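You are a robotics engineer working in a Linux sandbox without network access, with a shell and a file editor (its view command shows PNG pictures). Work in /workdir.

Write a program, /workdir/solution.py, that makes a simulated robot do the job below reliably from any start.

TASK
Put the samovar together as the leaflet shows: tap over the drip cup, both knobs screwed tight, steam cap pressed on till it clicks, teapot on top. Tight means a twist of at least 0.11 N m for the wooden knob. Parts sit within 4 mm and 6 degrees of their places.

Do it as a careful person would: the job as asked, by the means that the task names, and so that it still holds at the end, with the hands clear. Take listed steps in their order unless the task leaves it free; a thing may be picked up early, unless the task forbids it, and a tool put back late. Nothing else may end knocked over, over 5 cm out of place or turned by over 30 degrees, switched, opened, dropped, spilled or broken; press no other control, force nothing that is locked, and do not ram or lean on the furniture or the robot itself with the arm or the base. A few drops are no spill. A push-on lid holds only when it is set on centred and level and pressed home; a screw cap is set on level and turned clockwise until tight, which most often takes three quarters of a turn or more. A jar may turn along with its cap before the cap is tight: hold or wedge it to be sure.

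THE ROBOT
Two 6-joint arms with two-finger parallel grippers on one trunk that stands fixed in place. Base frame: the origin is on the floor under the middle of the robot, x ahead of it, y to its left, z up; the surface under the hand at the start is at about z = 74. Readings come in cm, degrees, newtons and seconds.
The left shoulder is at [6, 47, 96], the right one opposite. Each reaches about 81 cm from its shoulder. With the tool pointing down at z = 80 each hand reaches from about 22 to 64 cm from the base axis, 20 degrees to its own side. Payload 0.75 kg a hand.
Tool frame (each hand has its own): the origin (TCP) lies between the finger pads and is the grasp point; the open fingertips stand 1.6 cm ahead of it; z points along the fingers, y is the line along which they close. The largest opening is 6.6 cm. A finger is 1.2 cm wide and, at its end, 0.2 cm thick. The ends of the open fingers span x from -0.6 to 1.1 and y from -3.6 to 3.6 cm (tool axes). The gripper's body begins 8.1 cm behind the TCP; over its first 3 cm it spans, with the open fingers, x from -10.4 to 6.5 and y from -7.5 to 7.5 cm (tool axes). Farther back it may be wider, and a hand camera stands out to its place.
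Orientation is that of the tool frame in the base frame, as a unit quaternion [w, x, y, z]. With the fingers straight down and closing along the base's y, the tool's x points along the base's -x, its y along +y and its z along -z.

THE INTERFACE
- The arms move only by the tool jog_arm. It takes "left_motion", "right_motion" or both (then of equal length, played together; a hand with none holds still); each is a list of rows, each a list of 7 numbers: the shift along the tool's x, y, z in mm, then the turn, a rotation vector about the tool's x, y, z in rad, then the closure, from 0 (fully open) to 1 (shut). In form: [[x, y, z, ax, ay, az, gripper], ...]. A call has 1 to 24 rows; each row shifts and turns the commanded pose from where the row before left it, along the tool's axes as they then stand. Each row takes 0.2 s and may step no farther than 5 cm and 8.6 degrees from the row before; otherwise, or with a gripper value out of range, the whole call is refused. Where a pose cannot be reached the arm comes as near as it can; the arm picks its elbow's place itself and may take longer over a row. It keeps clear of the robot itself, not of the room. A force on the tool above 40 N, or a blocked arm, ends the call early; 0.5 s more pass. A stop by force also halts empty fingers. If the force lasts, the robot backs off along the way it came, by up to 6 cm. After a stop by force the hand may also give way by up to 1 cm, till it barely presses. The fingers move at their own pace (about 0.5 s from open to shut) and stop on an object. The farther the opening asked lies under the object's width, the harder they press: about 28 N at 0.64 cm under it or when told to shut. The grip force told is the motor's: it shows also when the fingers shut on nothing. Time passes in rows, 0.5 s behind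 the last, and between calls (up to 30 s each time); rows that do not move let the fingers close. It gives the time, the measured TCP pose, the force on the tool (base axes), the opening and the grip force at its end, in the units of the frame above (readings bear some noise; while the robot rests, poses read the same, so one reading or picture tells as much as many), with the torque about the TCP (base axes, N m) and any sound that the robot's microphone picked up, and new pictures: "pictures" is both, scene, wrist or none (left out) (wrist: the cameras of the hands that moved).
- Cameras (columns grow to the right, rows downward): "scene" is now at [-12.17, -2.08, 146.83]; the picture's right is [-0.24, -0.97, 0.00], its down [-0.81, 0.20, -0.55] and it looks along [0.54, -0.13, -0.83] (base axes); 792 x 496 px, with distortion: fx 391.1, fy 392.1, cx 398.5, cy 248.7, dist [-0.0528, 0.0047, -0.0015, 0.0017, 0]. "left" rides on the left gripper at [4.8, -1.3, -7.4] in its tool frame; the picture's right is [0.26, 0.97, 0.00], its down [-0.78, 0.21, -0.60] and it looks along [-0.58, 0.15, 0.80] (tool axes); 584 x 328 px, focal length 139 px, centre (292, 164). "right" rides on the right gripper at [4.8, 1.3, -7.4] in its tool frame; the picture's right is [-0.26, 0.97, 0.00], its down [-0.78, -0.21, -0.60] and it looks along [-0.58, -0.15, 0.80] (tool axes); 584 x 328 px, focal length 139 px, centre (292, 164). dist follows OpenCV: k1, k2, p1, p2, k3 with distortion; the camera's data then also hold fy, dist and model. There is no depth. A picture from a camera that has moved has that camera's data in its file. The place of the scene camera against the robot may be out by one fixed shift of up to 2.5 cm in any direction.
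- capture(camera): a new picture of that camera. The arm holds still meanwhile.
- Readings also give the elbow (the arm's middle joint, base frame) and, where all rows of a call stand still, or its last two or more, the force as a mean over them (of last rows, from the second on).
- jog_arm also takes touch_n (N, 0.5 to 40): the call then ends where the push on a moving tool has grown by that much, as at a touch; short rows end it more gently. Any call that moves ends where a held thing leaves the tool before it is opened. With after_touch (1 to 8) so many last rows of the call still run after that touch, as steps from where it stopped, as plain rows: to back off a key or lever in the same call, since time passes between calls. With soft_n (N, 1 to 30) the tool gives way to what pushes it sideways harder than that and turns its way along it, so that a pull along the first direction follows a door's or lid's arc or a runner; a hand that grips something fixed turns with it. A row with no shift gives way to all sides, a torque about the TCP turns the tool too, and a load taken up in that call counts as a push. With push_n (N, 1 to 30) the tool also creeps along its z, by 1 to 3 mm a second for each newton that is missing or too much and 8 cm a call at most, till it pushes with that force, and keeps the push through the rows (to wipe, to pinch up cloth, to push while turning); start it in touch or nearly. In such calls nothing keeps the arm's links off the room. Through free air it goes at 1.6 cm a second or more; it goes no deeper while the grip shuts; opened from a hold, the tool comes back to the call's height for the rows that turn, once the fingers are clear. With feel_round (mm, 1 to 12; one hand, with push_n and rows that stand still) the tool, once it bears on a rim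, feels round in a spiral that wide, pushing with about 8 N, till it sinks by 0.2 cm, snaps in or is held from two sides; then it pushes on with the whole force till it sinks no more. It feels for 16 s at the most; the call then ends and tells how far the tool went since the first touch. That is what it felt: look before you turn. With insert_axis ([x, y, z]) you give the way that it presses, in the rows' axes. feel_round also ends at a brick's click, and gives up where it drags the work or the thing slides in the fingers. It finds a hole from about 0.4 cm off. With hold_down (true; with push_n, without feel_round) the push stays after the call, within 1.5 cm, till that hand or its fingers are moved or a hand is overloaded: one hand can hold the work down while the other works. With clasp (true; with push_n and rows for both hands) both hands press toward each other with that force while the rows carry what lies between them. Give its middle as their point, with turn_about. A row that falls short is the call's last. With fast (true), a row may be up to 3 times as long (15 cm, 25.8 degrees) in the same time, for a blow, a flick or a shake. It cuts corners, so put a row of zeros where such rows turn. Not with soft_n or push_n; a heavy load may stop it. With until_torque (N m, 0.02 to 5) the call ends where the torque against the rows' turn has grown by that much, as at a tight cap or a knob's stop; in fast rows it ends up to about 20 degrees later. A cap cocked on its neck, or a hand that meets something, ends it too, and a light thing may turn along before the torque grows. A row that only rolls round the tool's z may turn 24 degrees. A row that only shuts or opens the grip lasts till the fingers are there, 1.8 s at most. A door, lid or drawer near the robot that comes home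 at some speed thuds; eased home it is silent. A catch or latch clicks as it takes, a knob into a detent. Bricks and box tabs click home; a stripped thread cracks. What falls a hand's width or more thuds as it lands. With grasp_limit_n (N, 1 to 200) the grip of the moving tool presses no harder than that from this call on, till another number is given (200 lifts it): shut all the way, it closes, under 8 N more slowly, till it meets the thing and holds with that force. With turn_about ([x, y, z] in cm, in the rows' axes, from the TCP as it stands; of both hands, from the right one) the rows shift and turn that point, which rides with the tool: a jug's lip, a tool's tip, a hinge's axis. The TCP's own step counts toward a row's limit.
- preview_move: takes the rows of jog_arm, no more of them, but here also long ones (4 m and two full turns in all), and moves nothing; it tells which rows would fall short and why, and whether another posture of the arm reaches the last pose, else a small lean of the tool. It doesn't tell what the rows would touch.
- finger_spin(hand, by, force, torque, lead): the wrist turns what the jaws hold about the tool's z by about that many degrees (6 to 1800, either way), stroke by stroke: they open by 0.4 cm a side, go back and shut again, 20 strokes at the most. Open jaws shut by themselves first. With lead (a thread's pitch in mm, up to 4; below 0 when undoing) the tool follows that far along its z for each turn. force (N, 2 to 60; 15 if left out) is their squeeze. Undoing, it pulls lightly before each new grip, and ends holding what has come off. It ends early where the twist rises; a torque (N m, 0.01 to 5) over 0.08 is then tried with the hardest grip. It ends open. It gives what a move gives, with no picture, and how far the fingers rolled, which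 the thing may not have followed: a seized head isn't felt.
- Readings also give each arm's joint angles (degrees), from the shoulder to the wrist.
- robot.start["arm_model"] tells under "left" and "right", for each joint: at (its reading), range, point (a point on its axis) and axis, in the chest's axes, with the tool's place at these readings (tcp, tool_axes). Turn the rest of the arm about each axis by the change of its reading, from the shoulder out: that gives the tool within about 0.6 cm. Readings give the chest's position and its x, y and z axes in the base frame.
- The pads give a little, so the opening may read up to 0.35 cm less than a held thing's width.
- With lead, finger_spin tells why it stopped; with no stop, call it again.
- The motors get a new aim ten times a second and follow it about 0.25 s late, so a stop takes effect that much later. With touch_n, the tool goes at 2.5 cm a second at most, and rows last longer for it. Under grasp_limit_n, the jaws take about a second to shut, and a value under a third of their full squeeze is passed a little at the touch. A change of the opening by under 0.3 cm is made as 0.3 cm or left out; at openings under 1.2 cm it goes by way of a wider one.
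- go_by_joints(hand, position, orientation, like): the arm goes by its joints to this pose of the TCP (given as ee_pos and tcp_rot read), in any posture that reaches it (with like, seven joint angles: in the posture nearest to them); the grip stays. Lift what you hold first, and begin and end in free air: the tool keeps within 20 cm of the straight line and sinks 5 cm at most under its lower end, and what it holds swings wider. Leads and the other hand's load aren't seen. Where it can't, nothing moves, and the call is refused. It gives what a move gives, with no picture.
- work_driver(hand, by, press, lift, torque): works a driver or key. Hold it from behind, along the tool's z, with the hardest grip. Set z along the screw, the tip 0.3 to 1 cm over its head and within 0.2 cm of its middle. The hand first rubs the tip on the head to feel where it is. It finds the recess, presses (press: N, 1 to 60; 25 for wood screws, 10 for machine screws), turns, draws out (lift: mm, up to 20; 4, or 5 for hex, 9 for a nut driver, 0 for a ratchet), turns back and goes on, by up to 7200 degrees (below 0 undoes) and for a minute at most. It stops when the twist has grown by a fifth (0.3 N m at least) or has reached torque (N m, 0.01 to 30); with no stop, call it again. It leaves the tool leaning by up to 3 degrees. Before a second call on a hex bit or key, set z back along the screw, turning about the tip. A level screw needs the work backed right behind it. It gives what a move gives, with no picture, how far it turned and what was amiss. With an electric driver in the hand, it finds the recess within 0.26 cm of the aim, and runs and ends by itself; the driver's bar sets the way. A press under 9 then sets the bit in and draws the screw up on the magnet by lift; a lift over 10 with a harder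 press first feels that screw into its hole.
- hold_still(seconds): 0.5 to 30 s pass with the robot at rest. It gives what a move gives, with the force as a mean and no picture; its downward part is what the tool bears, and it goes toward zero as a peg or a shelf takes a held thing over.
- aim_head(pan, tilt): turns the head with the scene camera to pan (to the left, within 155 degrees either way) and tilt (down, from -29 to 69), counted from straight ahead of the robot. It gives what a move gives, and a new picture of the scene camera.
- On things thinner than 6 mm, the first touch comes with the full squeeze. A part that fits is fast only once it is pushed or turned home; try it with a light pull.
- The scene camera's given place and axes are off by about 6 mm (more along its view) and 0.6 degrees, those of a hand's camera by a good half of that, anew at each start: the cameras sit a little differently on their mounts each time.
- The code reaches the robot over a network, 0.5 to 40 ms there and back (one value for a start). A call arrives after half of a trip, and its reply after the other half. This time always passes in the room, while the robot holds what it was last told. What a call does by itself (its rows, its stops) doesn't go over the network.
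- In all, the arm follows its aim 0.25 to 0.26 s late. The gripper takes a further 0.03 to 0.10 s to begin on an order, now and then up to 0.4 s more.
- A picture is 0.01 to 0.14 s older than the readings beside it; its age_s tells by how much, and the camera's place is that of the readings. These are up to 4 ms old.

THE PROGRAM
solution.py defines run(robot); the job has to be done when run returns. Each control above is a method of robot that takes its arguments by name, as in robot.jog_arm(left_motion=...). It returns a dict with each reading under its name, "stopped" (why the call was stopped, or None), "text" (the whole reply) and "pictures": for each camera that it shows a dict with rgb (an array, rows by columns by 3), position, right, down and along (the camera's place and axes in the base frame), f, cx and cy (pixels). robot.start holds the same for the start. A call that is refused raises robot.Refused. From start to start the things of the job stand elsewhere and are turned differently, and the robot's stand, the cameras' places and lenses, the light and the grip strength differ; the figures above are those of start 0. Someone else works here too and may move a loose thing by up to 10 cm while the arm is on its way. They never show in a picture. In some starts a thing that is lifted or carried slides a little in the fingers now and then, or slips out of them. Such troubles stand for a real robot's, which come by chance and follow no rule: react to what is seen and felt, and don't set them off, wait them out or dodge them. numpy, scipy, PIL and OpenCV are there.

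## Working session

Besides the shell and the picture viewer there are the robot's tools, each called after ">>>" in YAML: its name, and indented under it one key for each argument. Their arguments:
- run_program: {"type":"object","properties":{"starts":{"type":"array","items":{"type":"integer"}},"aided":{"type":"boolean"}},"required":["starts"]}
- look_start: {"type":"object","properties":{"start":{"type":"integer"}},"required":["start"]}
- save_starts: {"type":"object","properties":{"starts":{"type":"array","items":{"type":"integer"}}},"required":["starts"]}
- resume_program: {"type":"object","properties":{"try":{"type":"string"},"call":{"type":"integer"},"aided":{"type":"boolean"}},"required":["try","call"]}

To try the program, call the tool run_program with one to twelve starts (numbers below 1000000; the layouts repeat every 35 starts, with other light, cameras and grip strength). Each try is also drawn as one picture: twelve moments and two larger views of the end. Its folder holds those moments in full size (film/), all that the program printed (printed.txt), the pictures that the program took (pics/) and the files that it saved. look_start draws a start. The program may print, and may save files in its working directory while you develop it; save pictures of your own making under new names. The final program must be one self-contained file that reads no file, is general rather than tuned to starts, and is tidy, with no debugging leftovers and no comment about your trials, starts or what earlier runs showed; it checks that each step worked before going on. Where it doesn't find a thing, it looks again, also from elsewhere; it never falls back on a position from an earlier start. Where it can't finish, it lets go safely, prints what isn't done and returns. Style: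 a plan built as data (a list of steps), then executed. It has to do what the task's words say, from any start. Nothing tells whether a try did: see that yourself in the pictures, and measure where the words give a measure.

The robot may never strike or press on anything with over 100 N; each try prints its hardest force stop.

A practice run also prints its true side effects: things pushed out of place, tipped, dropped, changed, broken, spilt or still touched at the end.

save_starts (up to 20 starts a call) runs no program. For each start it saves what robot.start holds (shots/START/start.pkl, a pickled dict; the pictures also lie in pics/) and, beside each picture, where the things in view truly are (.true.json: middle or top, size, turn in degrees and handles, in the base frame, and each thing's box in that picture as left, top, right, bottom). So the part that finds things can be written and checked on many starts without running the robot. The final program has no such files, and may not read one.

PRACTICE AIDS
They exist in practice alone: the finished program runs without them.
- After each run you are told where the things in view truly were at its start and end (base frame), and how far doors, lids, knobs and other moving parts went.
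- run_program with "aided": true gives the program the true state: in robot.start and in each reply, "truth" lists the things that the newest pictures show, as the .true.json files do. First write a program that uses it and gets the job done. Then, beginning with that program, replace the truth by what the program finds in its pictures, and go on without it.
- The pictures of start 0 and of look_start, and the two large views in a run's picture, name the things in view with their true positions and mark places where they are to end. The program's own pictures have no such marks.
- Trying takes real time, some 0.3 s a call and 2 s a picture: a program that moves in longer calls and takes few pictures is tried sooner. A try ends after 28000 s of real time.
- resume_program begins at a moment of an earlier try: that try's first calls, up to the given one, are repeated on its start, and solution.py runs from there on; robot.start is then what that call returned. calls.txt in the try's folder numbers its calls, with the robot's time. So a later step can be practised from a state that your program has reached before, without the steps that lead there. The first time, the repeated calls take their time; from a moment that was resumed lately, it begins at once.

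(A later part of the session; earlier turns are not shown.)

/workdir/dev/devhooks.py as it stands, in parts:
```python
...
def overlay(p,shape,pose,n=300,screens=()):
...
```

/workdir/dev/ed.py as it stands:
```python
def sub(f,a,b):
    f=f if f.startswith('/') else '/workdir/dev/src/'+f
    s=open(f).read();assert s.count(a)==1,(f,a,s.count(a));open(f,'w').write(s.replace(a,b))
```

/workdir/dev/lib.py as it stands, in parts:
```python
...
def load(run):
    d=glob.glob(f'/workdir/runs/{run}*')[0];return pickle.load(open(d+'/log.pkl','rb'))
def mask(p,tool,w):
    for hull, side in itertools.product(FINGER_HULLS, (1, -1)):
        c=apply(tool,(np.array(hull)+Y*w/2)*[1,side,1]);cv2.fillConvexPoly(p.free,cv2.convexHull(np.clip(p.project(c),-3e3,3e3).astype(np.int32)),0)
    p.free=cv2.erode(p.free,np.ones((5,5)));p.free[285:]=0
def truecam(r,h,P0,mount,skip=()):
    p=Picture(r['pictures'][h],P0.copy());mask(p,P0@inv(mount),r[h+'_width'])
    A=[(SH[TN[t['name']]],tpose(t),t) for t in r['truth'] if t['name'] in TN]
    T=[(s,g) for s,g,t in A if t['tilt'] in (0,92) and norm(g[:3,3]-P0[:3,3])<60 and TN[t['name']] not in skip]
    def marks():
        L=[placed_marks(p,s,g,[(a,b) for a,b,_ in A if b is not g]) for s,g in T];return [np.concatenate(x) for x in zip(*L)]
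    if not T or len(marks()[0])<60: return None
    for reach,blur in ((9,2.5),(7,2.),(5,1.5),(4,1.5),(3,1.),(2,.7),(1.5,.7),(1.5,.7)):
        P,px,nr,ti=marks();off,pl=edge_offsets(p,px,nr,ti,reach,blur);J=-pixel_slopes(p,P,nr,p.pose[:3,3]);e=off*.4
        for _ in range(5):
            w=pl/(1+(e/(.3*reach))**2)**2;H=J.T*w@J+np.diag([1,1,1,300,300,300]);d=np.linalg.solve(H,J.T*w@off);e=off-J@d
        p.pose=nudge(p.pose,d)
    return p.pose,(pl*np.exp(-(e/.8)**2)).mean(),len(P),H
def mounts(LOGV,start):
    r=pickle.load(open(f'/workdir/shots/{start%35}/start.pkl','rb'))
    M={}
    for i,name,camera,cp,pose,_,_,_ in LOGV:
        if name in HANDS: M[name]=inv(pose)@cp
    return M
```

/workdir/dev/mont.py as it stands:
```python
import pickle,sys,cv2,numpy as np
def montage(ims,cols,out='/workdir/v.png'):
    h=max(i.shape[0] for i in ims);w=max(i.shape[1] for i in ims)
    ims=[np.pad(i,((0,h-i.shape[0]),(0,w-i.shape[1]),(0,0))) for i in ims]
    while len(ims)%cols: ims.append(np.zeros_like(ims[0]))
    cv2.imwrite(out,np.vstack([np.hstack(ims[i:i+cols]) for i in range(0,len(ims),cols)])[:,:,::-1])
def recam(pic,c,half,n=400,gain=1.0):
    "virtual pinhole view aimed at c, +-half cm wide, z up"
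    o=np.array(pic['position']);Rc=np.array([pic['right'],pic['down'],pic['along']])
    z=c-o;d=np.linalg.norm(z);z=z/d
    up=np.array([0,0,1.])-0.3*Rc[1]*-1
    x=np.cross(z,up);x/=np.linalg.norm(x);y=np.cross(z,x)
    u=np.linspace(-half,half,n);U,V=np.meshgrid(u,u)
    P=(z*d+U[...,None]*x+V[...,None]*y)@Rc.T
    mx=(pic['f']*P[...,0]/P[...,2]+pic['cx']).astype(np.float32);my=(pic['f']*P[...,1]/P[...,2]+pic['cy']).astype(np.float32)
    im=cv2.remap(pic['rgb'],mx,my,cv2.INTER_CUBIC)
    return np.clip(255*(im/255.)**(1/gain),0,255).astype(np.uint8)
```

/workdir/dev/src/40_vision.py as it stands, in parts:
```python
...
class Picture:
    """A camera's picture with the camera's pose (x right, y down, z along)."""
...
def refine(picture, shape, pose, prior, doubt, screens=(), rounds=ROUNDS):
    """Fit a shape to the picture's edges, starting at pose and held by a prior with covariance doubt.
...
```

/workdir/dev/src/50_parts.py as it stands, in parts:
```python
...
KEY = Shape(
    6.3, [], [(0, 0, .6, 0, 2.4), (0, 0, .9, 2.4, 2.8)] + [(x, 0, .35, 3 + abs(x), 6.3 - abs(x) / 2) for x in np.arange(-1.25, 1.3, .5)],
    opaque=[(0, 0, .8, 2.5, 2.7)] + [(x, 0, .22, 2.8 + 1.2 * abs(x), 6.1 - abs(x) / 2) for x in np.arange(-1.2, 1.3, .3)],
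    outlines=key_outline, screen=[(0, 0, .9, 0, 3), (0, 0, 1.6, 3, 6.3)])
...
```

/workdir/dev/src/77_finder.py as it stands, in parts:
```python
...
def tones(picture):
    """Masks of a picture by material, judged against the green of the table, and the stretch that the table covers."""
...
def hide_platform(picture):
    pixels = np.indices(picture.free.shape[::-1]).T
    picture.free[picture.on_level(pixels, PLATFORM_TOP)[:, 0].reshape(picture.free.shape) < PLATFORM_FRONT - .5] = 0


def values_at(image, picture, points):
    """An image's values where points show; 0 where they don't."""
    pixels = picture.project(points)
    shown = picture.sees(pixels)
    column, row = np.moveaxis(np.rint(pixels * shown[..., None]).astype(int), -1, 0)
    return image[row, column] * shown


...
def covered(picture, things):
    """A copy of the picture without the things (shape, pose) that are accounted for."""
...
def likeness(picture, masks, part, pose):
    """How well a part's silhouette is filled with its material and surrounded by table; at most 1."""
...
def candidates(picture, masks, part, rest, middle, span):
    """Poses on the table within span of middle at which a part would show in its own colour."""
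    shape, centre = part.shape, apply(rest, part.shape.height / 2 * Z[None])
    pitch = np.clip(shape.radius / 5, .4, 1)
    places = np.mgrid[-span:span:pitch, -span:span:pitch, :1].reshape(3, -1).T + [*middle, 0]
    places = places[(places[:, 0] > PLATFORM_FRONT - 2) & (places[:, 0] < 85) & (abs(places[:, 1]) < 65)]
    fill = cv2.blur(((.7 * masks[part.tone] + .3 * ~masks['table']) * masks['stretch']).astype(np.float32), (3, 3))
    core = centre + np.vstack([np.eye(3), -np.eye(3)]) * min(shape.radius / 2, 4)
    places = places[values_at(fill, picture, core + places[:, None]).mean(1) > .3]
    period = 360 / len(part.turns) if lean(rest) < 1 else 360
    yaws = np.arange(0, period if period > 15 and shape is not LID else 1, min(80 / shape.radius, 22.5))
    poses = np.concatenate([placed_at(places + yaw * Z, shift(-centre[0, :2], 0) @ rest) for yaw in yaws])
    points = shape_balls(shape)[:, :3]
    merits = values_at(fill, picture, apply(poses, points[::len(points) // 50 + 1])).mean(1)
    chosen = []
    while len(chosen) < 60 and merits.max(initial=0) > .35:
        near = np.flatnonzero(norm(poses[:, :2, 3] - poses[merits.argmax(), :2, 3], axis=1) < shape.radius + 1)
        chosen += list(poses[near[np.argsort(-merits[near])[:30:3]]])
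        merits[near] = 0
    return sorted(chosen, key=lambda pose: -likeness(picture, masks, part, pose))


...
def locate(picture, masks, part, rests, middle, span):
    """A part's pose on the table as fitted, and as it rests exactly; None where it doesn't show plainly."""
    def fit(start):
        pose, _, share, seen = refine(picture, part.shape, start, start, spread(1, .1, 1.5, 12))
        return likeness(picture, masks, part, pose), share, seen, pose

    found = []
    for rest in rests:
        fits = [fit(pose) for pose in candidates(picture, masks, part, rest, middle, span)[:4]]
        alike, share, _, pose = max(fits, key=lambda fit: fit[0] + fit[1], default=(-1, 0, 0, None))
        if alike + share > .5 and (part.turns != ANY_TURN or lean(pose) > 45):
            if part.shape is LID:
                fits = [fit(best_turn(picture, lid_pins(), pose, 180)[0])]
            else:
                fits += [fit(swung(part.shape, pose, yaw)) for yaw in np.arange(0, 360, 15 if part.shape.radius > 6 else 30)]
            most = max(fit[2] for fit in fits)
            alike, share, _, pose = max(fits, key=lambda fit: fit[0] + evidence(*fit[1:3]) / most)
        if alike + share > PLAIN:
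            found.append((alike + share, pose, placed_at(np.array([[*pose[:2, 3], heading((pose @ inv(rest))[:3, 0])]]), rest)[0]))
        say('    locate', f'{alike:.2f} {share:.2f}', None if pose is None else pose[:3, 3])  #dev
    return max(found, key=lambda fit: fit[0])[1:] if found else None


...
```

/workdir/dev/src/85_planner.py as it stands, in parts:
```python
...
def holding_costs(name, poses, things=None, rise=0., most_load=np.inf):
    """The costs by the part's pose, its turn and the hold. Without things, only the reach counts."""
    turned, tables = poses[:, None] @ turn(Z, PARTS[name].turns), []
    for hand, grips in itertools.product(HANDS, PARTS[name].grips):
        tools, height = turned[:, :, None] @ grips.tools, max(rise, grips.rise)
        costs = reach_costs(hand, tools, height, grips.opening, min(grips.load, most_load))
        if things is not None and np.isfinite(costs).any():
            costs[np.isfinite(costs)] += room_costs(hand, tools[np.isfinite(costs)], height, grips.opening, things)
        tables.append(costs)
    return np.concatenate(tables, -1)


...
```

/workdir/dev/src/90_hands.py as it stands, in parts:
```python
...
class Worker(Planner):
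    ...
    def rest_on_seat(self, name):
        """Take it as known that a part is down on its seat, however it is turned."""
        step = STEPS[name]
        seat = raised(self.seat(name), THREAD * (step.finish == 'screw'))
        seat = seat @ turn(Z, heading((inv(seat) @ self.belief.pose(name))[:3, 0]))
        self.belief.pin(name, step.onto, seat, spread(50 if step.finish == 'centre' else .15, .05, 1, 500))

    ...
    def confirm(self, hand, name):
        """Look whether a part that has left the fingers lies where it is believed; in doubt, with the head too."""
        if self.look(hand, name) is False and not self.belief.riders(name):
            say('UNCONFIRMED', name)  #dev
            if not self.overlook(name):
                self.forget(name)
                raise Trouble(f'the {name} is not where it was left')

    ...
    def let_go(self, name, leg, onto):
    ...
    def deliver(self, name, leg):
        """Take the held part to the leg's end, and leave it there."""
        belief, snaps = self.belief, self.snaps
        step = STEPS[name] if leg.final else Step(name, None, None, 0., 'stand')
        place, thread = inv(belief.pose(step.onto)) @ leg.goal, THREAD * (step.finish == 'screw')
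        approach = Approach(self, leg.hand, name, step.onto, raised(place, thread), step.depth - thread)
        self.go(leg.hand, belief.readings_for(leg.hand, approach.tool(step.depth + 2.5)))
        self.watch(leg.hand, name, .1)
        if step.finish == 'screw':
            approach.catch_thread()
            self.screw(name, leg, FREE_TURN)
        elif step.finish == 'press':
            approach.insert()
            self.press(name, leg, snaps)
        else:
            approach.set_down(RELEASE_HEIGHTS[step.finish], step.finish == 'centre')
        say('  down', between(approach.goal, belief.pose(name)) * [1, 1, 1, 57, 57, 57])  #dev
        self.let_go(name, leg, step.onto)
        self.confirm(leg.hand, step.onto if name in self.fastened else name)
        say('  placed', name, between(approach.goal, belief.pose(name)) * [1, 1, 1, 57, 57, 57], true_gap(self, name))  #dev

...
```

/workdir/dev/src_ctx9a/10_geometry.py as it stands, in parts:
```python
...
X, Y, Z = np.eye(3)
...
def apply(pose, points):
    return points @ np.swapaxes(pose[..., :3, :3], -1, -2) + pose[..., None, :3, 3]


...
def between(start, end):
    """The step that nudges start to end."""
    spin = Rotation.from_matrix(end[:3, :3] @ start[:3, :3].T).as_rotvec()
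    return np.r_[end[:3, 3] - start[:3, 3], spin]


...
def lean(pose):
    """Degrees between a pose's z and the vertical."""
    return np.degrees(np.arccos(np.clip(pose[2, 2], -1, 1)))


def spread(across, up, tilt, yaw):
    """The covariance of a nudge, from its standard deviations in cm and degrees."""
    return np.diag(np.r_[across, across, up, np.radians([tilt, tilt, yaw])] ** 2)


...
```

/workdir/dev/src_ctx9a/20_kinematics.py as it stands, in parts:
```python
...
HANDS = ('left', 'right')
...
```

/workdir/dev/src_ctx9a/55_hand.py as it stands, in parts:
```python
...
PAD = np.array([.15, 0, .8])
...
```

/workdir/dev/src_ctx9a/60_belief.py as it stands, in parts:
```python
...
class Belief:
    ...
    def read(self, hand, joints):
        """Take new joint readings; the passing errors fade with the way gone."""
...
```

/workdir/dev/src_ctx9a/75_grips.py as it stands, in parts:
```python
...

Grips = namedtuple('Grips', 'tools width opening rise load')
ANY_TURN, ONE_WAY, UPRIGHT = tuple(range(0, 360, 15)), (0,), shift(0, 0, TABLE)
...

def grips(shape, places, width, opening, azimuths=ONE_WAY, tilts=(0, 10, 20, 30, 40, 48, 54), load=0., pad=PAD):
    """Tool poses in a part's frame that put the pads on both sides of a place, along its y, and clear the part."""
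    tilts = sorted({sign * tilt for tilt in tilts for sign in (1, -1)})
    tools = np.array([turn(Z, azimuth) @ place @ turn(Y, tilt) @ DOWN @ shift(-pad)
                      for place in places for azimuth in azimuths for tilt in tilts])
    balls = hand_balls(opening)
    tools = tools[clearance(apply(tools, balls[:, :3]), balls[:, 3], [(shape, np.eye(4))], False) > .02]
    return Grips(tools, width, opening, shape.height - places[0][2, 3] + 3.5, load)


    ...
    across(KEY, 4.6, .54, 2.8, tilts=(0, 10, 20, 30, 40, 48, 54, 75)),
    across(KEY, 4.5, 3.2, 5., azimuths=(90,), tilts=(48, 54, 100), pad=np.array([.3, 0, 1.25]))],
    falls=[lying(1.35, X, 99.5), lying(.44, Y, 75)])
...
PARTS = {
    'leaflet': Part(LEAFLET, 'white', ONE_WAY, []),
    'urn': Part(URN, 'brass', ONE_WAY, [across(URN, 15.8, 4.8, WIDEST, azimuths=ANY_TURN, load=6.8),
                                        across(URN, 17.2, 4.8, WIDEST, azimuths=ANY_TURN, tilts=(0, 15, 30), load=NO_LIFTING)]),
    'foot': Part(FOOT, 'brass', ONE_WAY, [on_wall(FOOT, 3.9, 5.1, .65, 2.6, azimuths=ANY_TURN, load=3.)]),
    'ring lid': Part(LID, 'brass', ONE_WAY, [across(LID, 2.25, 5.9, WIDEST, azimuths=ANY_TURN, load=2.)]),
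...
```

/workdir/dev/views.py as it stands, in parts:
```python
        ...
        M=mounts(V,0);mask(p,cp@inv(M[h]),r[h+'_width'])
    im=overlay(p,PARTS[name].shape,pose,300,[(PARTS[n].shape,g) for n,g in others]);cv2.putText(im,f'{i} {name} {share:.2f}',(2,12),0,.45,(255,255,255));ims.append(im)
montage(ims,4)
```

```bash
cd /workdir/runs/029_start111; grep "spot tap key" say.txt | cut -c1-190 | head -40; cd /workdir/dev; cat > v2.py <<'E'
# v2.py RUN call:name ... overlays, mounts from any run
exec(open('lib.py').read())
L,V=load(sys.argv[1]);ims=[]
for a in sys.argv[2:]:
    i,_,n=a.partition(':');i=int(i)
    vs=[v for v in V if v[0]==i and (v[1].startswith(n) or v[1].endswith(n))]
    _,name,camera,cp,pose,others,good,share=vs[0];h=camera.split()[0];r=L[i-1][2];p=Picture(r['pictures'][h],cp)
    im=overlay(p,PARTS[name].shape,pose,300,[(PARTS[n].shape,g) for n,g in others]);cv2.putText(im,f'{i} {name} {share:.2f}',(2,12),0,.45,(255,255,255));ims.append(im)
montage(ims,4)
E
python3 v2.py 029_start111 380:key 382:key 391:key 396:key 398:key 414:key 418:key 425:key
```

```text
[368]     spot tap key     ok  d100 sh0.49 n105/104 sur0.2 [-0.31  0.08 -0.  ] [-0.1  0.   6.1] true-fit [-2.52 -2.96  0.86] yaw 61 tilt 99
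[372]     spot tap key     BAD d18 sh0.19 n103/109 sur5.6 [-0.24  0.2  -0.18] [ 0.1  0.3 -3.7] true-fit [-2.32 -3.15  1.03] yaw 67 tilt 99
[372]     spot tap key     BAD d18 sh0.23 n87/109 sur0.9 [ 0.06 -1.8  -0.  ] [ -0.   -0.  -12.1] true-fit [-2.61 -1.15  0.85] yaw 74 tilt 99
[376]     spot tap key     ok  d96 sh0.71 n109/109 sur0.0 [-0.04 -0.01 -0.  ] [-0.   0.1 -0.2] true-fit [-1.09  4.22 -0.05] yaw -179 tilt 99
[380]     spot tap key     ok  d17 sh0.52 n96/98 sur5.9 [-0.14 -0.4   0.13] [ 0.5 -0.5  3.3] true-fit [-1.    4.67 -0.18] yaw 178 tilt 99
[382]     spot tap key     ok  d15 sh0.61 n93/93 sur0.8 [-0.05 -0.11 -0.03] [ 0.3 -0.1 -0. ] true-fit [-1.01  4.68 -0.06] yaw 179 tilt 99
[391]     spot tap key     BAD d14 sh0.43 n60/59 sur3.0 [0.06 0.24 0.09] [ 0.9  3.8 -1. ] true-fit [-1.11  4.4  -0.16] yaw 179 tilt 99
[391]     spot tap key     BAD d14 sh0.47 n58/59 sur2.0 [0.14 0.39 0.11] [ 1.   3.2 -1. ] true-fit [-1.19  4.24 -0.19] yaw 179 tilt 99
[396]     spot tap key     BAD d14 sh0.34 n61/59 sur0.8 [-0.14  0.05  0.19] [0.4 2.  0.3] true-fit [0.4  0.23 0.03] yaw -177 tilt 1
[396]     spot tap key     BAD d14 sh0.37 n59/59 sur0.2 [-0.11  0.05  0.26] [0.4 1.4 0.1] true-fit [ 0.37  0.22 -0.04] yaw -176 tilt 1
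[398]     spot tap key     BAD d14 sh0.28 n62/59 sur0.6 [ 0.04 -0.1   0.18] [-0.8  0.8  0.4] true-fit [0.2  0.4  0.08] yaw -176 tilt 1
[398]     spot tap key     BAD d14 sh0.32 n59/59 sur0.3 [-0.01 -0.03  0.34] [-0.3  0.1 -0.9] true-fit [ 0.25  0.33 -0.07] yaw -175 tilt 1
[414]     spot tap key     ok  d19 sh0.55 n66/62 sur3.5 [-0.51 -0.02  0.22] [-1.6  5.   3.4] true-fit [ 0.69  0.22 -0.32] yaw -179 tilt 0
[418]     spot tap key     ok  d73 sh0.53 n69/69 sur0.5 [-0.11  0.07 -0.08] [0.3 0.9 0.2] true-fit [ 0.72  0.14 -0.2 ] yaw -178 tilt 0
[423]     spot tap key     BAD d16 sh0.27 n70/70 sur0.2 [-0.03  0.04  0.03] [ 0.8 -0.1 -0.2] true-fit [ 0.7   0.13 -0.26] yaw -178 tilt 0
[423]     spot tap key     BAD d15 sh0.32 n87/70 sur1.4 [-0.9  -0.01  0.76] [-3.5 -0.1 -2.9] true-fit [ 1.57  0.18 -1.  ] yaw -175 tilt 0
[425]     spot tap key     BAD d13 sh0.26 n73/72 sur0.4 [-0.08  0.01  0.05] [ 0.6 -0.  -0.1] true-fit [ 0.76  0.15 -0.28] yaw -178 tilt 0
[425]     spot tap key     BAD d13 sh0.31 n73/72 sur0.4 [-0.47  0.06  0.32] [-1.4 -2.5 -0.9] true-fit [ 1.14  0.11 -0.56] yaw -177 tilt 0
[439]     spot tap key     BAD d11 sh0.19 n89/91 sur0.7 [ 0.07 -0.02  0.19] [ 0.3  1.4 -0.1] true-fit [ 0.63  0.27 -0.42] yaw -178 tilt 0
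[439]     spot tap key     BAD d11 sh0.20 n89/91 sur0.3 [-0.17  0.06  0.39] [ 0.4 -0.4 -0.1] true-fit [ 0.87  0.19 -0.63] yaw -178 tilt 0
[441]     spot tap key     BAD d11 sh0.21 n87/91 sur1.7 [ 0.   -0.02  0.4 ] [-1.6 -2.9  0.3] true-fit [ 0.49  0.19 -0.52] yaw -179 tilt 4
[441]     spot tap key     BAD d12 sh0.28 n93/91 sur1.1 [ 0.65 -0.28 -0.09] [-1.   1.  -0.1] true-fit [-0.16  0.45 -0.04] yaw -178 tilt 4
[443]     spot tap key     BAD d12 sh0.25 n93/91 sur2.2 [ 0.46  0.03 -0.  ] [1.9 1.3 0.1] true-fit [-0.04  0.2  -0.15] yaw -179 tilt 5
[443]     spot tap key     BAD d12 sh0.22 n93/91 sur0.9 [ 0.5  -0.22 -0.04] [-0.7  1.8 -0. ] true-fit [-0.08  0.45 -0.11] yaw -179 tilt 5
[465]     spot tap key     BAD d15 sh0.21 n77/70 sur4.5 [ 0.52 -0.19  0.7 ] [ 4.2 -2.8 -1.1] true-fit [-16.85  97.18 -83.26] yaw 108 tilt 99
[465]     spot tap key     BAD d16 sh0.26 n60/70 sur2.1 [-1.07  0.19 -1.15] [-0.1  1.1  5. ] true-fit [-15.26  96.81 -81.41] yaw 102 tilt 99
[469]     spot tap key     BAD d73 sh0.24 n67/67 sur0.4 [0.13 0.15 0.11] [0.3 1.5 0.5] true-fit [-16.46  96.85 -82.67] yaw 106 tilt 99
[469]     spot tap key     BAD d73 sh0.35 n65/67 sur0.9 [ 0.23 -0.18  0.2 ] [-9.1 -4.2  1.4] true-fit [-16.56  97.18 -82.76] yaw 106 tilt 99
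```

View /workdir/v.png

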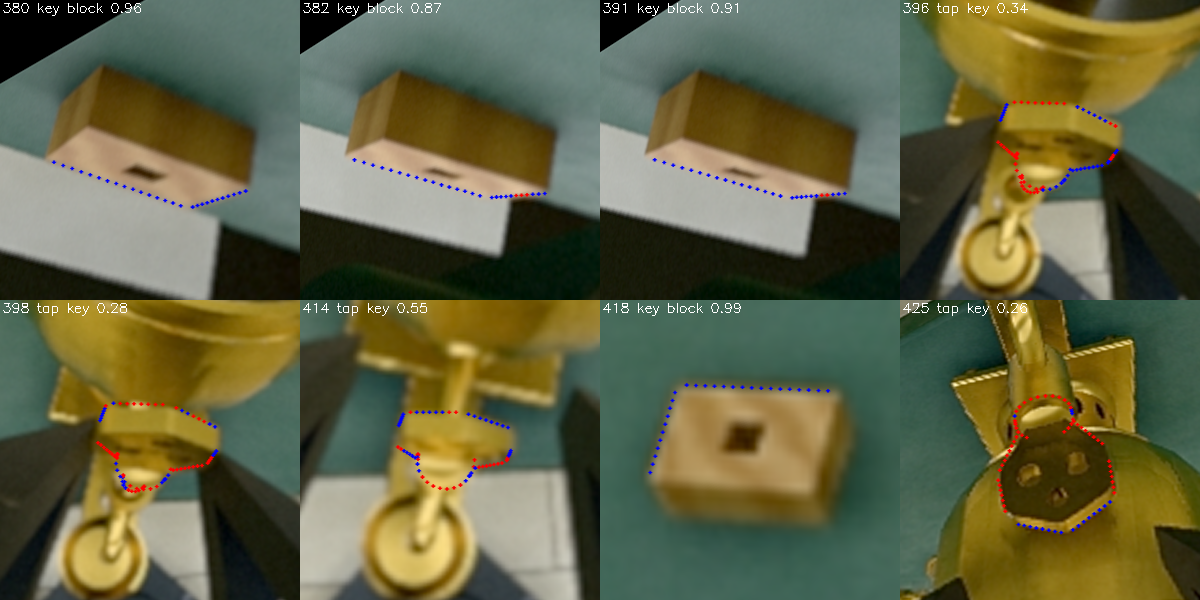

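```bash
cd /workdir/dev; python3 - <<'E'
from ed import sub
p='75_grips.py'
sub(p,"'tools width opening rise load')","'tools width opening rise load drawback')")
sub(p,"load=0., pad=PAD):","load=0., pad=PAD, drawback=0.):")
sub(p,"+ 3.5, load)","+ 3.5, load, drawback)")
sub(p,"pad=np.array([.3, 0, 1.25]))]","pad=np.array([.3, 0, 1.25]), drawback=4.)]")
sub('85_planner.py',"        tables.append(costs)\n","        tables.append(costs + grips.drawback)\n")
sub('90_hands.py','''        self.let_go(name, leg, step.onto)
        self.confirm(''','''        felt_home = leg.final and name not in self.fastened and approach.height < .5
        self.let_go(name, leg, step.onto)
        if felt_home and PARTS[name].shape.radius < 4:  # a picture of so small a part tells less
            self.rest_on_seat(name)
        self.confirm(''')
E
cat /tmp/pp.out | cut -c1-120; ./build.sh main.py last.py
```

```text
0 OK 18 knobR~ knobR~ knobL~ knobL~ slide-foot slide-urn urnL~ 24s
1 OK 17 urnL~ knobL~ knobR~ knobL~ knobL~ slide-foot 16s
2 OK 16 knobR~ knobR~ knobL~ knobL~ slide-foot 17s
3 OK 19  keyL~ knobL~ knobL~ knobL~ knobL~  capL~ slide-foot slide-urn 24s
4 OK 19  panL~ rlidR~ knobL~ knobL~ knobL~ knobL~  capL~ slide-foot 23s
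5 OK 18 knobR~ knobR~ knobL~ tlidL~ slide-foot slide-urn urnL~ 23s
6 OK 15  keyL~ knobL~ knobL~ slide-foot 15s
7 OK 16 knobR~ knobR~ knobL~ slide-foot  panL~ 26s
8 OK 19 rateL~ knobL~ knobL~ knobR~ knobL~  capL~ slide-foot slide-urn 22s
9 OK 18 urnL~ knobL~ knobR~ knobL~  capR~ tlidL~ slide-foot 19s
10 OK 16 knobR~ knobR~ knobL~ knobL~ slide-foot 19s
11 OK 17  panL~ urnL~ knobR~ knobR~ knobL~ slide-foot 21s
12 OK 18 urnL~ knobL~ knobL~ knobL~ knobL~  capL~ slide-foot 22s
13 OK 16 knobR~ knobL~ knobL~ slide-foot slide-urn 17s
14 OK 17 knobL~ knobL~ knobL~ knobL~ tlidL~ slide-foot 20s
15 OK 16 knobL~ knobL~ knobR~  capR~ slide-foot 21s
16 OK 15 knobR~ knobL~ knobL~ slide-foot 15s
17 OK 16 knobR~ knobR~ knobL~ knobL~ slide-foot 16s
18 OK 18  keyL~ knobR~ knobR~ knobL~ knobL~ slide-foot slide-urn 20s
19 missing ['key block']
20 OK 16 knobR~ knobL~ tlidR~ slide-foot slide-urn 19s
21 OK 16  panL~ knobL~ knobL~ knobL~ slide-foot 22s
22 OK 15 knobR~ knobR~ knobL~ slide-foot 18s
23 OK 17 urnL~ knobL~ knobL~ knobL~  capL~ slide-foot 22s
24 OK 16 knobL~ knobL~ knobL~  capL~ slide-foot 25s
25 OK 16 knobR~ knobR~ knobL~ slide-foot slide-urn 18s
26 OK 16 knobL~ knobL~ knobL~  capL~ slide-foot 19s
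27 OK 17  panL~ knobL~ knobL~ knobL~ knobL~ slide-foot 21s
28 OK 16 urnL~ knobR~ knobR~ knobL~ slide-foot 17s
29 OK 17 rateR~ knobL~ knobL~ knobL~ knobR~ slide-foot 22s
30 OK 16 urnL~ knobL~ knobR~ knobL~ slide-foot 16s
31 OK 19  panL~ rlidR~ knobL~ knobL~ knobL~ knobL~ tlidL~ slide-foot 26s
32 OK 18 urnL~  keyR~ knobR~ knobR~ knobR~ knobR~ slide-foot 19s
33 OK 19  panL~ rlidR~ knobL~ knobL~ knobL~ slide-foot knobL~ slide-urn 19s
34 OK 16 knobR~ knobR~ knobL~ knobL~ slide-foot 19s
==> /tmp/e0 <==

==> /tmp/e1 <==
```

>>> resume_program:
  try: "027_start111"
  call: 365
  aided: true

```text
start 111: the program ran to its end; ended at 730 s after 60 calls; force stops 0; side effects: none; picture: runs/030_start111/film.png
truly, at the start (base frame, cm): samovar foot middle [49.4, 4.0, 77.1], turned -103.0 degrees; ash pan middle [38.9, -8.9, 75.0], turned 88.0 degrees; iron grate middle [40.8, -18.3, 75.4], turned -151.0 degrees; samovar urn middle [58.8, 33.2, 82.9], turned 123.0 degrees; ring lid middle [60.4, -18.4, 75.7], turned -103.0 degrees; samovar crown middle [62.2, -36.6, 76.2], turned -98.0 degrees; small teapot middle [47.0, -47.4, 77.9], turned -55.0 degrees; small teapot lid middle [37.8, -29.5, 75.6], turned 24.0 degrees; tap key middle [31.2, 5.4, 77.1], turned 154.0 degrees; wooden knob middle [32.9, 0.4, 75.2], turned 20.0 degrees; wooden knob middle [35.1, 25.1, 75.2], turned -35.0 degrees; steam cap middle [32.2, -14.3, 75.0], turned -27.0 degrees; key block middle [35.0, 36.0, 75.1], turned -90.0 degrees
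truly, at the end (base frame, cm): samovar foot middle [30.8, 5.1, 77.1], turned -104.0 degrees; samovar urn middle [33.0, 4.7, 88.3], turned -104.0 degrees; ring lid middle [60.4, -18.4, 75.7], turned -103.0 degrees; samovar crown middle [62.2, -36.6, 76.2], turned -98.0 degrees; small teapot middle [47.0, -47.4, 77.9], turned -55.0 degrees; small teapot lid middle [37.8, -29.5, 75.6], turned 24.0 degrees; tap key middle [24.8, 6.7, 86.7], turned -105.0 degrees; wooden knob middle [35.6, -54.5, 75.8], turned -42.0 degrees; wooden knob middle [36.3, 54.5, 75.8], turned 67.0 degrees; steam cap middle [32.2, -14.3, 75.0], turned -27.0 degrees; key block middle [35.0, 36.0, 75.1], turned -90.0 degrees
tap key: the tap key has moved
tap key: the tap key has moved
tap key: the tap key does not show where it was
tap key: the tap key has moved
```

```bash
cd /workdir/runs/030_start111; grep -v "spot\|inch\|dip \|pins" say.txt | cut -c1-210 | tail -n +14 | head -40; cat printed.txt; cut -c1-120 /tmp/pp.out
```

```text
[376]    find tap key
[376]     locate 0.74 0.44 [45.79 34.36 73.97]
[376]     locate 0.49 0.21 [46.6  38.04 75.36]
[376]     locate 0.39 0.16 [45.88 35.52 74.44]
[376] TROUBLE the tap key has moved
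[376] STEP tap key t 635.0
[376] LEG tap key left cost 1.7 True [46. 34. 74.] -> [24.  7. 84.] yaw -104 lean 0 tilt 0
[380]    find tap key
[380]     locate 0.61 0.37 [46.22 32.78 74.  ]
[380]     locate 0.53 0.27 [44.42 37.95 75.36]
[380]     locate 0.53 0.25 [47.1  34.59 74.44]
[380] TROUBLE the tap key does not show where it was
[380] STEP tap key t 647.0
[382]    find tap key
[382]     locate 0.57 0.31 [43.49 32.3  73.99]
[382]     locate 0.49 0.33 [44.52 37.31 75.35]
[382]     locate 0.61 0.52 [46.67 37.35 74.44]
[382]     twin tap key 16.47722113302627
[382] LEG tap key left cost 3.1 True [46. 37. 74.] -> [24.  7. 84.] yaw -104 lean 0 tilt 40
[386]    find tap key
[386]     locate 0.60 0.36 [46.17 33.16 73.99]
[386]     locate 0.95 0.62 [44.7  30.14 75.41]
[386]     locate 0.41 0.22 [45.36 34.09 74.45]
[386]     twin tap key 39.977660409589326
[386] TROUBLE the tap key has moved
[386] STEP tap key t 661.9
[386] LEG tap key left cost 10.8 True [45. 30. 75.] -> [24.  7. 84.] yaw 76 lean 0 tilt 48
[391]     twin tap key 81.2873931946382
[395]   pick tap key left miss [ 0.04 -0.03 -0.11  0.    0.   -0.  ] [  2.05  52.3   83.47 -43.2   79.34 141.79] TRUE z [73.3, 76.3] c [46.3, 33.0, 74.8] tilt 99 yaw -29.0 belief-err [ 1.04 -4.31  0.07]
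[397]   width 3.12
[400]   in hand [ 0.1   0.03  0.16  1.27  0.68 -1.83] TRUE z [75.9, 78.9] c [45.9, 33.1, 77.4] tilt 99 yaw -28.0 belief-err [ 1.15 -4.26 -0.01]
[405] UNSEEN in hand tap key
[408]   settled [-0.03 -0.16  2.87 -0.88 -0.17  0.04] TRUE z [86.2, 92.5] c [24.8, 6.6, 89.3] tilt 2 yaw -104.0 belief-err [-0.41 -0.16  0.22]
[413]   poke [0. 0.] [-0.07  0.1   1.8   0.59 -0.06 -0.04] TRUE z [85.1, 91.4] c [24.7, 6.8, 88.3] tilt 1 yaw -104.0 belief-err [-0.35 -0.11  0.16]
[413]   sunk 0.55
[417]   down [-0.08  0.    0.24  0.32 -0.31 -0.36]
[419]   opened [-0.08  0.04  0.07  0.77  0.41 -2.4 ]
[421]   placed tap key [ 0.03 -0.02  0.02  0.41  0.56 -0.42] TRUE z [83.6, 89.9] c [24.8, 6.7, 86.7] tilt 0 yaw -105.0 belief-err [-0.35 -0.13 -0.02]
[421]   yaw doubt tap key 1.0300460780278995
[421]   misfit tap key [  0.02   0.03   0.02   0.41   1.   178.65] TRUE z [83.6, 89.9] c [24.8, 6.7, 86.7] tilt 0 yaw -105.0 belief-err [-0.35 -0.13 -0.02]
tap key: the tap key has moved
tap key: the tap key has moved
tap key: the tap key does not show where it was
tap key: the tap key has moved
0 OK 18 knobR~ knobR~ knobL~ knobL~ slide-foot slide-urn urnL~ 24s
1 OK 17 urnL~ knobL~ knobR~ knobL~ knobL~ slide-foot 16s
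2 OK 16 knobR~ knobR~ knobL~ knobL~ slide-foot 17s
3 OK 19  keyL~ knobL~ knobL~ knobL~ knobL~  capL~ slide-foot slide-urn 24s
4 OK 19  panL~ rlidR~ knobL~ knobL~ knobL~ knobL~  capL~ slide-foot 23s
5 OK 18 knobR~ knobR~ knobL~ tlidL~ slide-foot slide-urn urnL~ 23s
6 OK 15  keyL~ knobL~ knobL~ slide-foot 15s
7 OK 16 knobR~ knobR~ knobL~ slide-foot  panL~ 26s
8 OK 19 rateL~ knobL~ knobL~ knobR~ knobL~  capL~ slide-foot slide-urn 22s
9 OK 18 urnL~ knobL~ knobR~ knobL~  capR~ tlidL~ slide-foot 19s
10 OK 16 knobR~ knobR~ knobL~ knobL~ slide-foot 19s
11 OK 17  panL~ urnL~ knobR~ knobR~ knobL~ slide-foot 21s
12 OK 18 urnL~ knobL~ knobL~ knobL~ knobL~  capL~ slide-foot 22s
13 OK 16 knobR~ knobL~ knobL~ slide-foot slide-urn 17s
14 OK 17 knobL~ knobL~ knobL~ knobL~ tlidL~ slide-foot 20s
15 OK 16 knobL~ knobL~ knobR~  capR~ slide-foot 21s
16 OK 15 knobR~ knobL~ knobL~ slide-foot 15s
17 OK 16 knobR~ knobR~ knobL~ knobL~ slide-foot 16s
18 OK 18  keyL~ knobR~ knobR~ knobL~ knobL~ slide-foot slide-urn 20s
19 missing ['key block']
20 OK 16 knobR~ knobL~ tlidR~ slide-foot slide-urn 19s
21 OK 16  panL~ knobL~ knobL~ knobL~ slide-foot 22s
22 OK 15 knobR~ knobR~ knobL~ slide-foot 18s
23 OK 17 urnL~ knobL~ knobL~ knobL~  capL~ slide-foot 22s
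24 OK 16 knobL~ knobL~ knobL~  capL~ slide-foot 25s
25 OK 16 knobR~ knobR~ knobL~ slide-foot slide-urn 18s
26 OK 16 knobL~ knobL~ knobL~  capL~ slide-foot 19s
27 OK 17  panL~ knobL~ knobL~ knobL~ knobL~ slide-foot 21s
28 OK 16 urnL~ knobR~ knobR~ knobL~ slide-foot 17s
29 OK 17 rateR~ knobL~ knobL~ knobL~ knobR~ slide-foot 22s
30 OK 16 urnL~ knobL~ knobR~ knobL~ slide-foot 16s
31 OK 19  panL~ rlidR~ knobL~ knobL~ knobL~ knobL~ tlidL~ slide-foot 26s
32 OK 18 urnL~  keyR~ knobR~ knobR~ knobR~ knobR~ slide-foot 19s
33 OK 19  panL~ rlidR~ knobL~ knobL~ knobL~ slide-foot knobL~ slide-urn 19s
34 OK 16 knobR~ knobR~ knobL~ knobL~ slide-foot 19s
==> /tmp/e0 <==

==> /tmp/e1 <==
```

```bash
cd /workdir/dev; cat > lk.py <<'E'
exec(open('lib.py').read())
import time
M=mounts(load('027_start111')[1],0)
for run in ('027_start111','029_start111','030_start111'):
    L,V=load(run);seen=set()
    for i,name,camera,cp,pose,others,good,share in V:
        if i in seen or i<365 or i>392 or not L[i-1] or name in HANDS: continue
        r=L[i-1][2];h=camera.split()[0];t=[t for t in r.get('truth',[]) if t['name']=='tap key']
        seen.add(i)
        if not t or t[0]['centre'][2]>75.5: continue
        p=Picture(r['pictures'][h],cp)
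        if h!='scene':
            mask(p,cp@inv(M[h]),r[h+'_width']);p.free=cv2.erode(p.free,np.ones((5,5)));p.free[285:]=0
        hide_platform(p)
        th=[(PARTS[n].shape,g) for n,g in others+[(name,pose)] if n!='tap key'];P=PARTS['tap key']
        sc=[];say=lambda *a: sc.append(a[1]);t0=time.time()
        f=locate(covered(p,th),tones(p),P,P.rests+P.falls,*(((50,0),66) if h=='scene' else ((46,33),14)))
        print(run[:3],i,h,sc,None if not f else (round(lean(f[1])),(f[0][:3,3]+f[0][:3,2]*3.15-t[0]['centre']).round(1)),f'{time.time()-t0:.1f}s')
E
OMP_NUM_THREADS=1 python3 lk.py > /tmp/lk0; python3 - <<'E'
from ed import sub
p='77_finder.py'
sub(p,'''    chosen = []
    while len(chosen) < 60 and merits.max(initial=0) > .35:
        near = np.flatnonzero(norm(poses[:, :2, 3] - poses[merits.argmax(), :2, 3], axis=1) < shape.radius + 1)
        chosen += list(poses[near[np.argsort(-merits[near])[:30:3]]])
        merits[near] = 0
    return sorted(chosen, key=lambda pose: -likeness(picture, masks, part, pose))
''','''    middles, chosen = np.tile(places, (len(yaws), 1)), []
    for _ in range(6):
        if merits.max(initial=0) > .35:
            near = np.flatnonzero(norm(middles - middles[merits.argmax()], axis=1) < shape.radius + 1)
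            near = near[np.argsort(-merits[near])]
            best_by_yaw = np.unique(near // len(places), return_index=True)[1]
            chosen += list(poses[np.union1d(near[:30:3], near[best_by_yaw * (lean(rest) > 45)])])
            merits[near] = 0
    return sorted(chosen, key=lambda pose: -likeness(picture, masks, part, pose))
''')
sub(p,"middle, span)[:4]]","middle, span)[:8 if lean(rest) > 45 else 4]]")
E
OMP_NUM_THREADS=1 python3 lk.py > /tmp/lk1; paste -d'\n' /tmp/lk0 /tmp/lk1 | cut -c1-130
```

```text
027 368 scene ['0.56 0.33', '0.91 0.69', '0.59 0.51'] (100, array([ 0.1,  0.1, -0. ])) 0.8s
027 368 scene ['0.56 0.33', '0.48 0.35', '0.59 0.51'] (75, array([-0.3,  1.4,  0.5])) 1.1s
027 370 left ['0.74 0.29', '0.51 0.28', '0.33 0.21'] (0, array([-1.4,  0.6,  2.4])) 0.6s
027 370 left ['0.74 0.29', '0.47 0.28', '0.61 0.30'] (0, array([-1.4,  0.6,  2.4])) 0.8s
027 373 left ['0.77 0.39', '0.54 0.22', '0.44 0.22'] (0, array([-0.7,  1.2,  2.4])) 0.6s
027 373 left ['0.77 0.39', '0.54 0.22', '0.48 0.36'] (0, array([-0.7,  1.2,  2.4])) 0.8s
027 377 left ['0.72 0.29', '0.56 0.29', '0.56 0.26'] (0, array([-0.3, -0.1,  2.4])) 0.6s
027 377 left ['0.72 0.29', '0.52 0.28', '0.56 0.26'] (0, array([-0.3, -0.1,  2.4])) 0.8s
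027 380 left ['0.69 0.37', '0.51 0.20', '0.57 0.25'] (0, array([-0.5,  0.8,  2.4])) 0.6s
027 380 left ['0.69 0.37', '0.53 0.19', '0.57 0.25'] (0, array([-0.5,  0.8,  2.4])) 0.9s
027 383 left ['0.70 0.28', '0.53 0.29', '0.54 0.23'] None 0.6s
027 383 left ['0.70 0.28', '0.53 0.29', '0.54 0.23'] None 0.8s
027 386 left ['0.72 0.37', '0.55 0.24', '0.64 0.27'] (0, array([-0.5,  0.8,  2.4])) 0.6s
027 386 left ['0.72 0.37', '0.55 0.24', '0.64 0.27'] (0, array([-0.5,  0.8,  2.4])) 0.8s
029 368 scene ['0.56 0.31', '0.47 0.36', '0.58 0.50'] (75, array([-0.2,  1.4,  0.5])) 0.8s
029 368 scene ['0.56 0.31', '0.47 0.36', '0.58 0.50'] (75, array([-0.2,  1.4,  0.5])) 1.1s
029 372 left ['0.53 0.37', '0.48 0.16', '0.24 0.16'] None 0.5s
029 372 left ['0.53 0.37', '0.49 0.23', '0.24 0.16'] None 0.6s
029 376 scene ['0.55 0.32', '0.91 0.72', '0.58 0.51'] (100, array([ 0. ,  0.1, -0. ])) 0.8s
029 376 scene ['0.55 0.32', '0.91 0.72', '0.58 0.51'] (100, array([ 0. ,  0.1, -0. ])) 1.1s
029 380 left ['0.30 0.15', '0.65 0.56', '0.37 0.23'] (100, array([-0.1, -0. ,  0.2])) 0.5s
029 380 left ['0.30 0.15', '0.65 0.56', '0.37 0.23'] (100, array([-0.1, -0. ,  0.2])) 0.6s
029 382 left ['-1.00 0.00', '0.71 0.63', '0.41 0.42'] (100, array([-0. ,  0.1,  0.2])) 0.4s
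029 382 left ['-1.00 0.00', '0.71 0.63', '0.41 0.42'] (100, array([-0. ,  0.1,  0.2])) 0.6s
030 368 scene ['0.57 0.32', '0.48 0.34', '0.61 0.50'] (75, array([-0.2,  1.4,  0.5])) 0.8s
030 368 scene ['0.57 0.32', '0.48 0.34', '0.63 0.52'] (75, array([-0.2,  1.4,  0.5])) 1.1s
030 371 left ['0.79 0.28', '0.50 0.22', '0.59 0.31'] (0, array([-1.3, -2.1,  2.4])) 0.6s
030 371 left ['0.79 0.28', '0.50 0.22', '0.54 0.26'] (0, array([-1.3, -2.1,  2.4])) 0.8s
030 376 left ['0.74 0.44', '0.50 0.22', '0.50 0.27'] (0, array([-0.6,  1.4,  2.3])) 0.6s
030 376 left ['0.74 0.44', '0.50 0.22', '0.50 0.27'] (0, array([-0.6,  1.4,  2.3])) 0.8s
030 380 left ['0.73 0.24', '0.53 0.27', '0.54 0.24'] None 0.6s
030 380 left ['0.73 0.24', '0.53 0.27', '0.54 0.24'] None 0.8s
030 382 scene ['0.56 0.33', '0.46 0.35', '0.64 0.51'] (75, array([-0.2,  1.4,  0.5])) 0.8s
030 382 scene ['0.56 0.33', '0.46 0.35', '0.60 0.51'] (75, array([-0.2,  1.4,  0.5])) 1.1s
030 386 left ['0.59 0.36', '0.46 0.19', '0.29 0.31'] None 0.6s
030 386 left ['0.59 0.36', '0.48 0.21', '0.29 0.31'] None 0.8s
030 391 left ['0.48 0.13', '0.79 0.32', '0.56 0.15'] (100, array([-0.1, -0.2,  0.1])) 0.6s
030 391 left ['0.48 0.13', '0.79 0.32', '0.56 0.15'] (100, array([-0.1, -0.2,  0.1])) 0.8s
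```

```bash
cd /workdir/dev; cat > lk2.py <<'E'
exec(open('lib.py').read())
M=mounts(load('027_start111')[1],0);L,V=load('029_start111');P=PARTS['tap key']
true=[v for v in V if v[0]==382 and v[1]=='tap key'][0][4];print(true)
ims=[]
for run,i in (('029_start111',368),('030_start111',376)):
    L,V=load(run)
    _,name,camera,cp,pose,others,good,share=[v for v in V if v[0]==i][0]
    r=L[i-1][2];h=camera.split()[0];p=Picture(r['pictures'][h],cp)
    if h!='scene': mask(p,cp@inv(M[h]),r[h+'_width'])
    th=[(PARTS[n].shape,g) for n,g in others+[(name,pose)] if n!='tap key'];q=covered(p,th);m=tones(p)
    print('true likeness',likeness(q,m,P,true))
    C=candidates(q,m,P,P.falls[0],(46,33),14)
    for c in C[:30:1]:
        d=between(true,c)
        f=refine(q,KEY,c,c,spread(1,.1,1.5,12))
        if abs(d[5])<.6 or c is C[0]: print(round(likeness(q,m,P,c),2),(c[:3,3]+3.15*c[:3,2]-true[:3,3]-3.15*true[:3,2]).round(1),round(np.degrees(d[5])),'->',round(likeness(q,m,P,f[0]),2),round(f[2],2),[k for k,x in enumerate(C) if x is c])
    print(len(C),[round(np.degrees(between(true,c)[5])) for c in C[:12]])
    ims+=[overlay(q,KEY,true),overlay(q,KEY,C[0])]
montage(ims,4)
E
OMP_NUM_THREADS=1 python3 lk2.py
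```

```text
[[-0.89  0.07  0.46 44.59]
 [ 0.46  0.14  0.88 29.83]
 [ 0.    0.99 -0.16 75.35]
 [ 0.    0.    0.    1.  ]]
true likeness 0.8362467306015693
0.57 [ 0.4  1.7 -0. ] -152 -> 0.51 0.27 [0]
73 [-152, -152, -152, -130, -152, -175, -175, -175, -175, -175, -175, -152]
true likeness 0.9256947212863679
0.51 [ 0.8  2.5 -0. ] -152 -> 0.5 0.22 [0]
72 [-152, -130, -152, -175, -175, -175, -152, -152, -175, -152, -130, -152]
```

View /workdir/v.png

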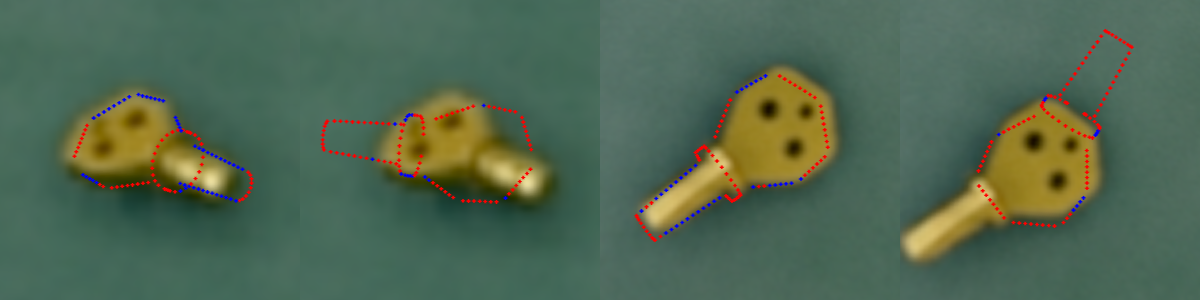

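```bash
cd /workdir/dev; cat > lk3.py <<'E'
exec(open('lk2.py').read().split("    C=candidates")[0].replace("for run,i in (('029_start111',368),('030_start111',376)):","for run,i in (('030_start111',376),):"))
picture,masks,part,rest=q,m,P,P.falls[0];shape=KEY
centre=apply(rest, part.shape.height / 2 * Z[None])
fill = cv2.blur(((.7 * masks[part.tone] + .3 * ~masks['table']) * masks['stretch']).astype(np.float32), (3, 3))
core = centre + np.vstack([np.eye(3), -np.eye(3)]) * min(shape.radius / 2, 4)
mid=(true[:3,3]+3.15*true[:3,2])*[1,1,0]
print(centre,values_at(fill,picture,core+mid),shape.radius)
E
OMP_NUM_THREADS=1 python3 lk3.py | tail -2
```

```text
true likeness 0.9256947212863679
[[ 0.   -3.11 74.83]] [0.   0.   0.   0.07 0.   0.  ] 1.6
```

```bash
cd /workdir/dev; python3 - <<'E'
from ed import sub
sub('77_finder.py',"    core = centre + np.vstack(","    core = centre * Z + np.vstack(")
E
OMP_NUM_THREADS=1 python3 lk.py | cut -c1-130; ls *.py | tr '\n' ' '
```

```text
027 368 scene ['0.56 0.33', '0.92 0.75', '0.74 0.39'] (100, array([ 0. ,  0.1, -0.1])) 1.1s
027 370 left ['0.74 0.29', '0.93 0.66', '0.70 0.45'] (100, array([-0.1,  0.1, -0.1])) 0.8s
027 373 left ['0.77 0.39', '0.93 0.71', '0.76 0.38'] (100, array([-0.2, -0.2,  0.2])) 0.7s
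027 377 left ['0.72 0.29', '0.97 0.64', '0.71 0.41'] (100, array([-0.2, -0.1,  0.1])) 0.7s
027 380 left ['0.69 0.37', '0.96 0.66', '0.76 0.37'] (100, array([-0.1, -0.2,  0.2])) 0.7s
027 383 left ['0.70 0.28', '0.97 0.61', '0.70 0.37'] (100, array([-0.1, -0.1,  0.1])) 0.7s
027 386 left ['0.72 0.37', '0.96 0.73', '0.75 0.37'] (100, array([-0.1, -0.2,  0.2])) 0.7s
029 368 scene ['0.56 0.31', '0.92 0.75', '0.73 0.39'] (100, array([ 0. ,  0. , -0.1])) 1.0s
029 372 left ['0.53 0.37', '0.91 0.63', '0.52 0.39'] (100, array([-0.1, -0.1,  0.1])) 0.7s
029 376 scene ['0.55 0.32', '0.93 0.72', '0.75 0.38'] (100, array([-0., -0., -0.])) 1.0s
029 380 left ['0.30 0.15', '0.65 0.54', '0.39 0.29'] (100, array([-0.2, -0. ,  0.2])) 0.6s
029 382 left ['-1.00 0.00', '0.71 0.63', '0.39 0.37'] (100, array([-0. ,  0. ,  0.2])) 0.5s
030 368 scene ['0.57 0.32', '0.92 0.74', '0.75 0.37'] (100, array([-0.,  0., -0.])) 1.1s
030 371 left ['0.79 0.28', '0.98 0.59', '0.78 0.29'] (100, array([-0. ,  0.1,  0. ])) 0.7s
030 376 left ['0.74 0.44', '0.95 0.70', '0.70 0.40'] (100, array([-0.2, -0.2,  0.2])) 0.8s
030 380 left ['0.73 0.24', '0.96 0.63', '0.68 0.35'] (100, array([-0.2, -0. ,  0.1])) 0.7s
030 382 scene ['0.56 0.33', '0.91 0.75', '0.74 0.37'] (100, array([ 0. ,  0.1, -0.1])) 1.1s
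030 386 left ['0.59 0.36', '0.93 0.65', '0.57 0.42'] (100, array([-0.1, -0.1,  0.1])) 0.7s
030 391 left ['0.48 0.13', '0.81 0.56', '0.59 0.17'] (100, array([-0.2, -0. ,  0.2])) 0.8s
a1.py a2.py a3.py a4.py a5.py a6.py a7.py aided.py base0.py c1.py c2.py c3.py c4.py c5.py cal.py calls.py cp1.py cp2.py dbg.py devhooks.py e1.py e10.py e11.py e2.py e3.py e4.py e5.py e6.py e7.py e8.py e9.py ed.py f1.py f2.py f3.py f4.py f5.py fin.py g1.py g2.py g3.py g4.py h1.py h2.py h3.py k1.py k2.py k3.py kn.py last.py lib.py lk.py lk2.py lk3.py ly.py ly2.py m1.py m2.py m3.py m4.py m5.py m6.py main.py mem.py mont.py p33.py paper.py pk.py pk2.py pnp.py s1.py so.py sw.py t1.py t2.py t3.py t4.py t5.py tabc.py tb.py v2.py views.py zoom.py 
```

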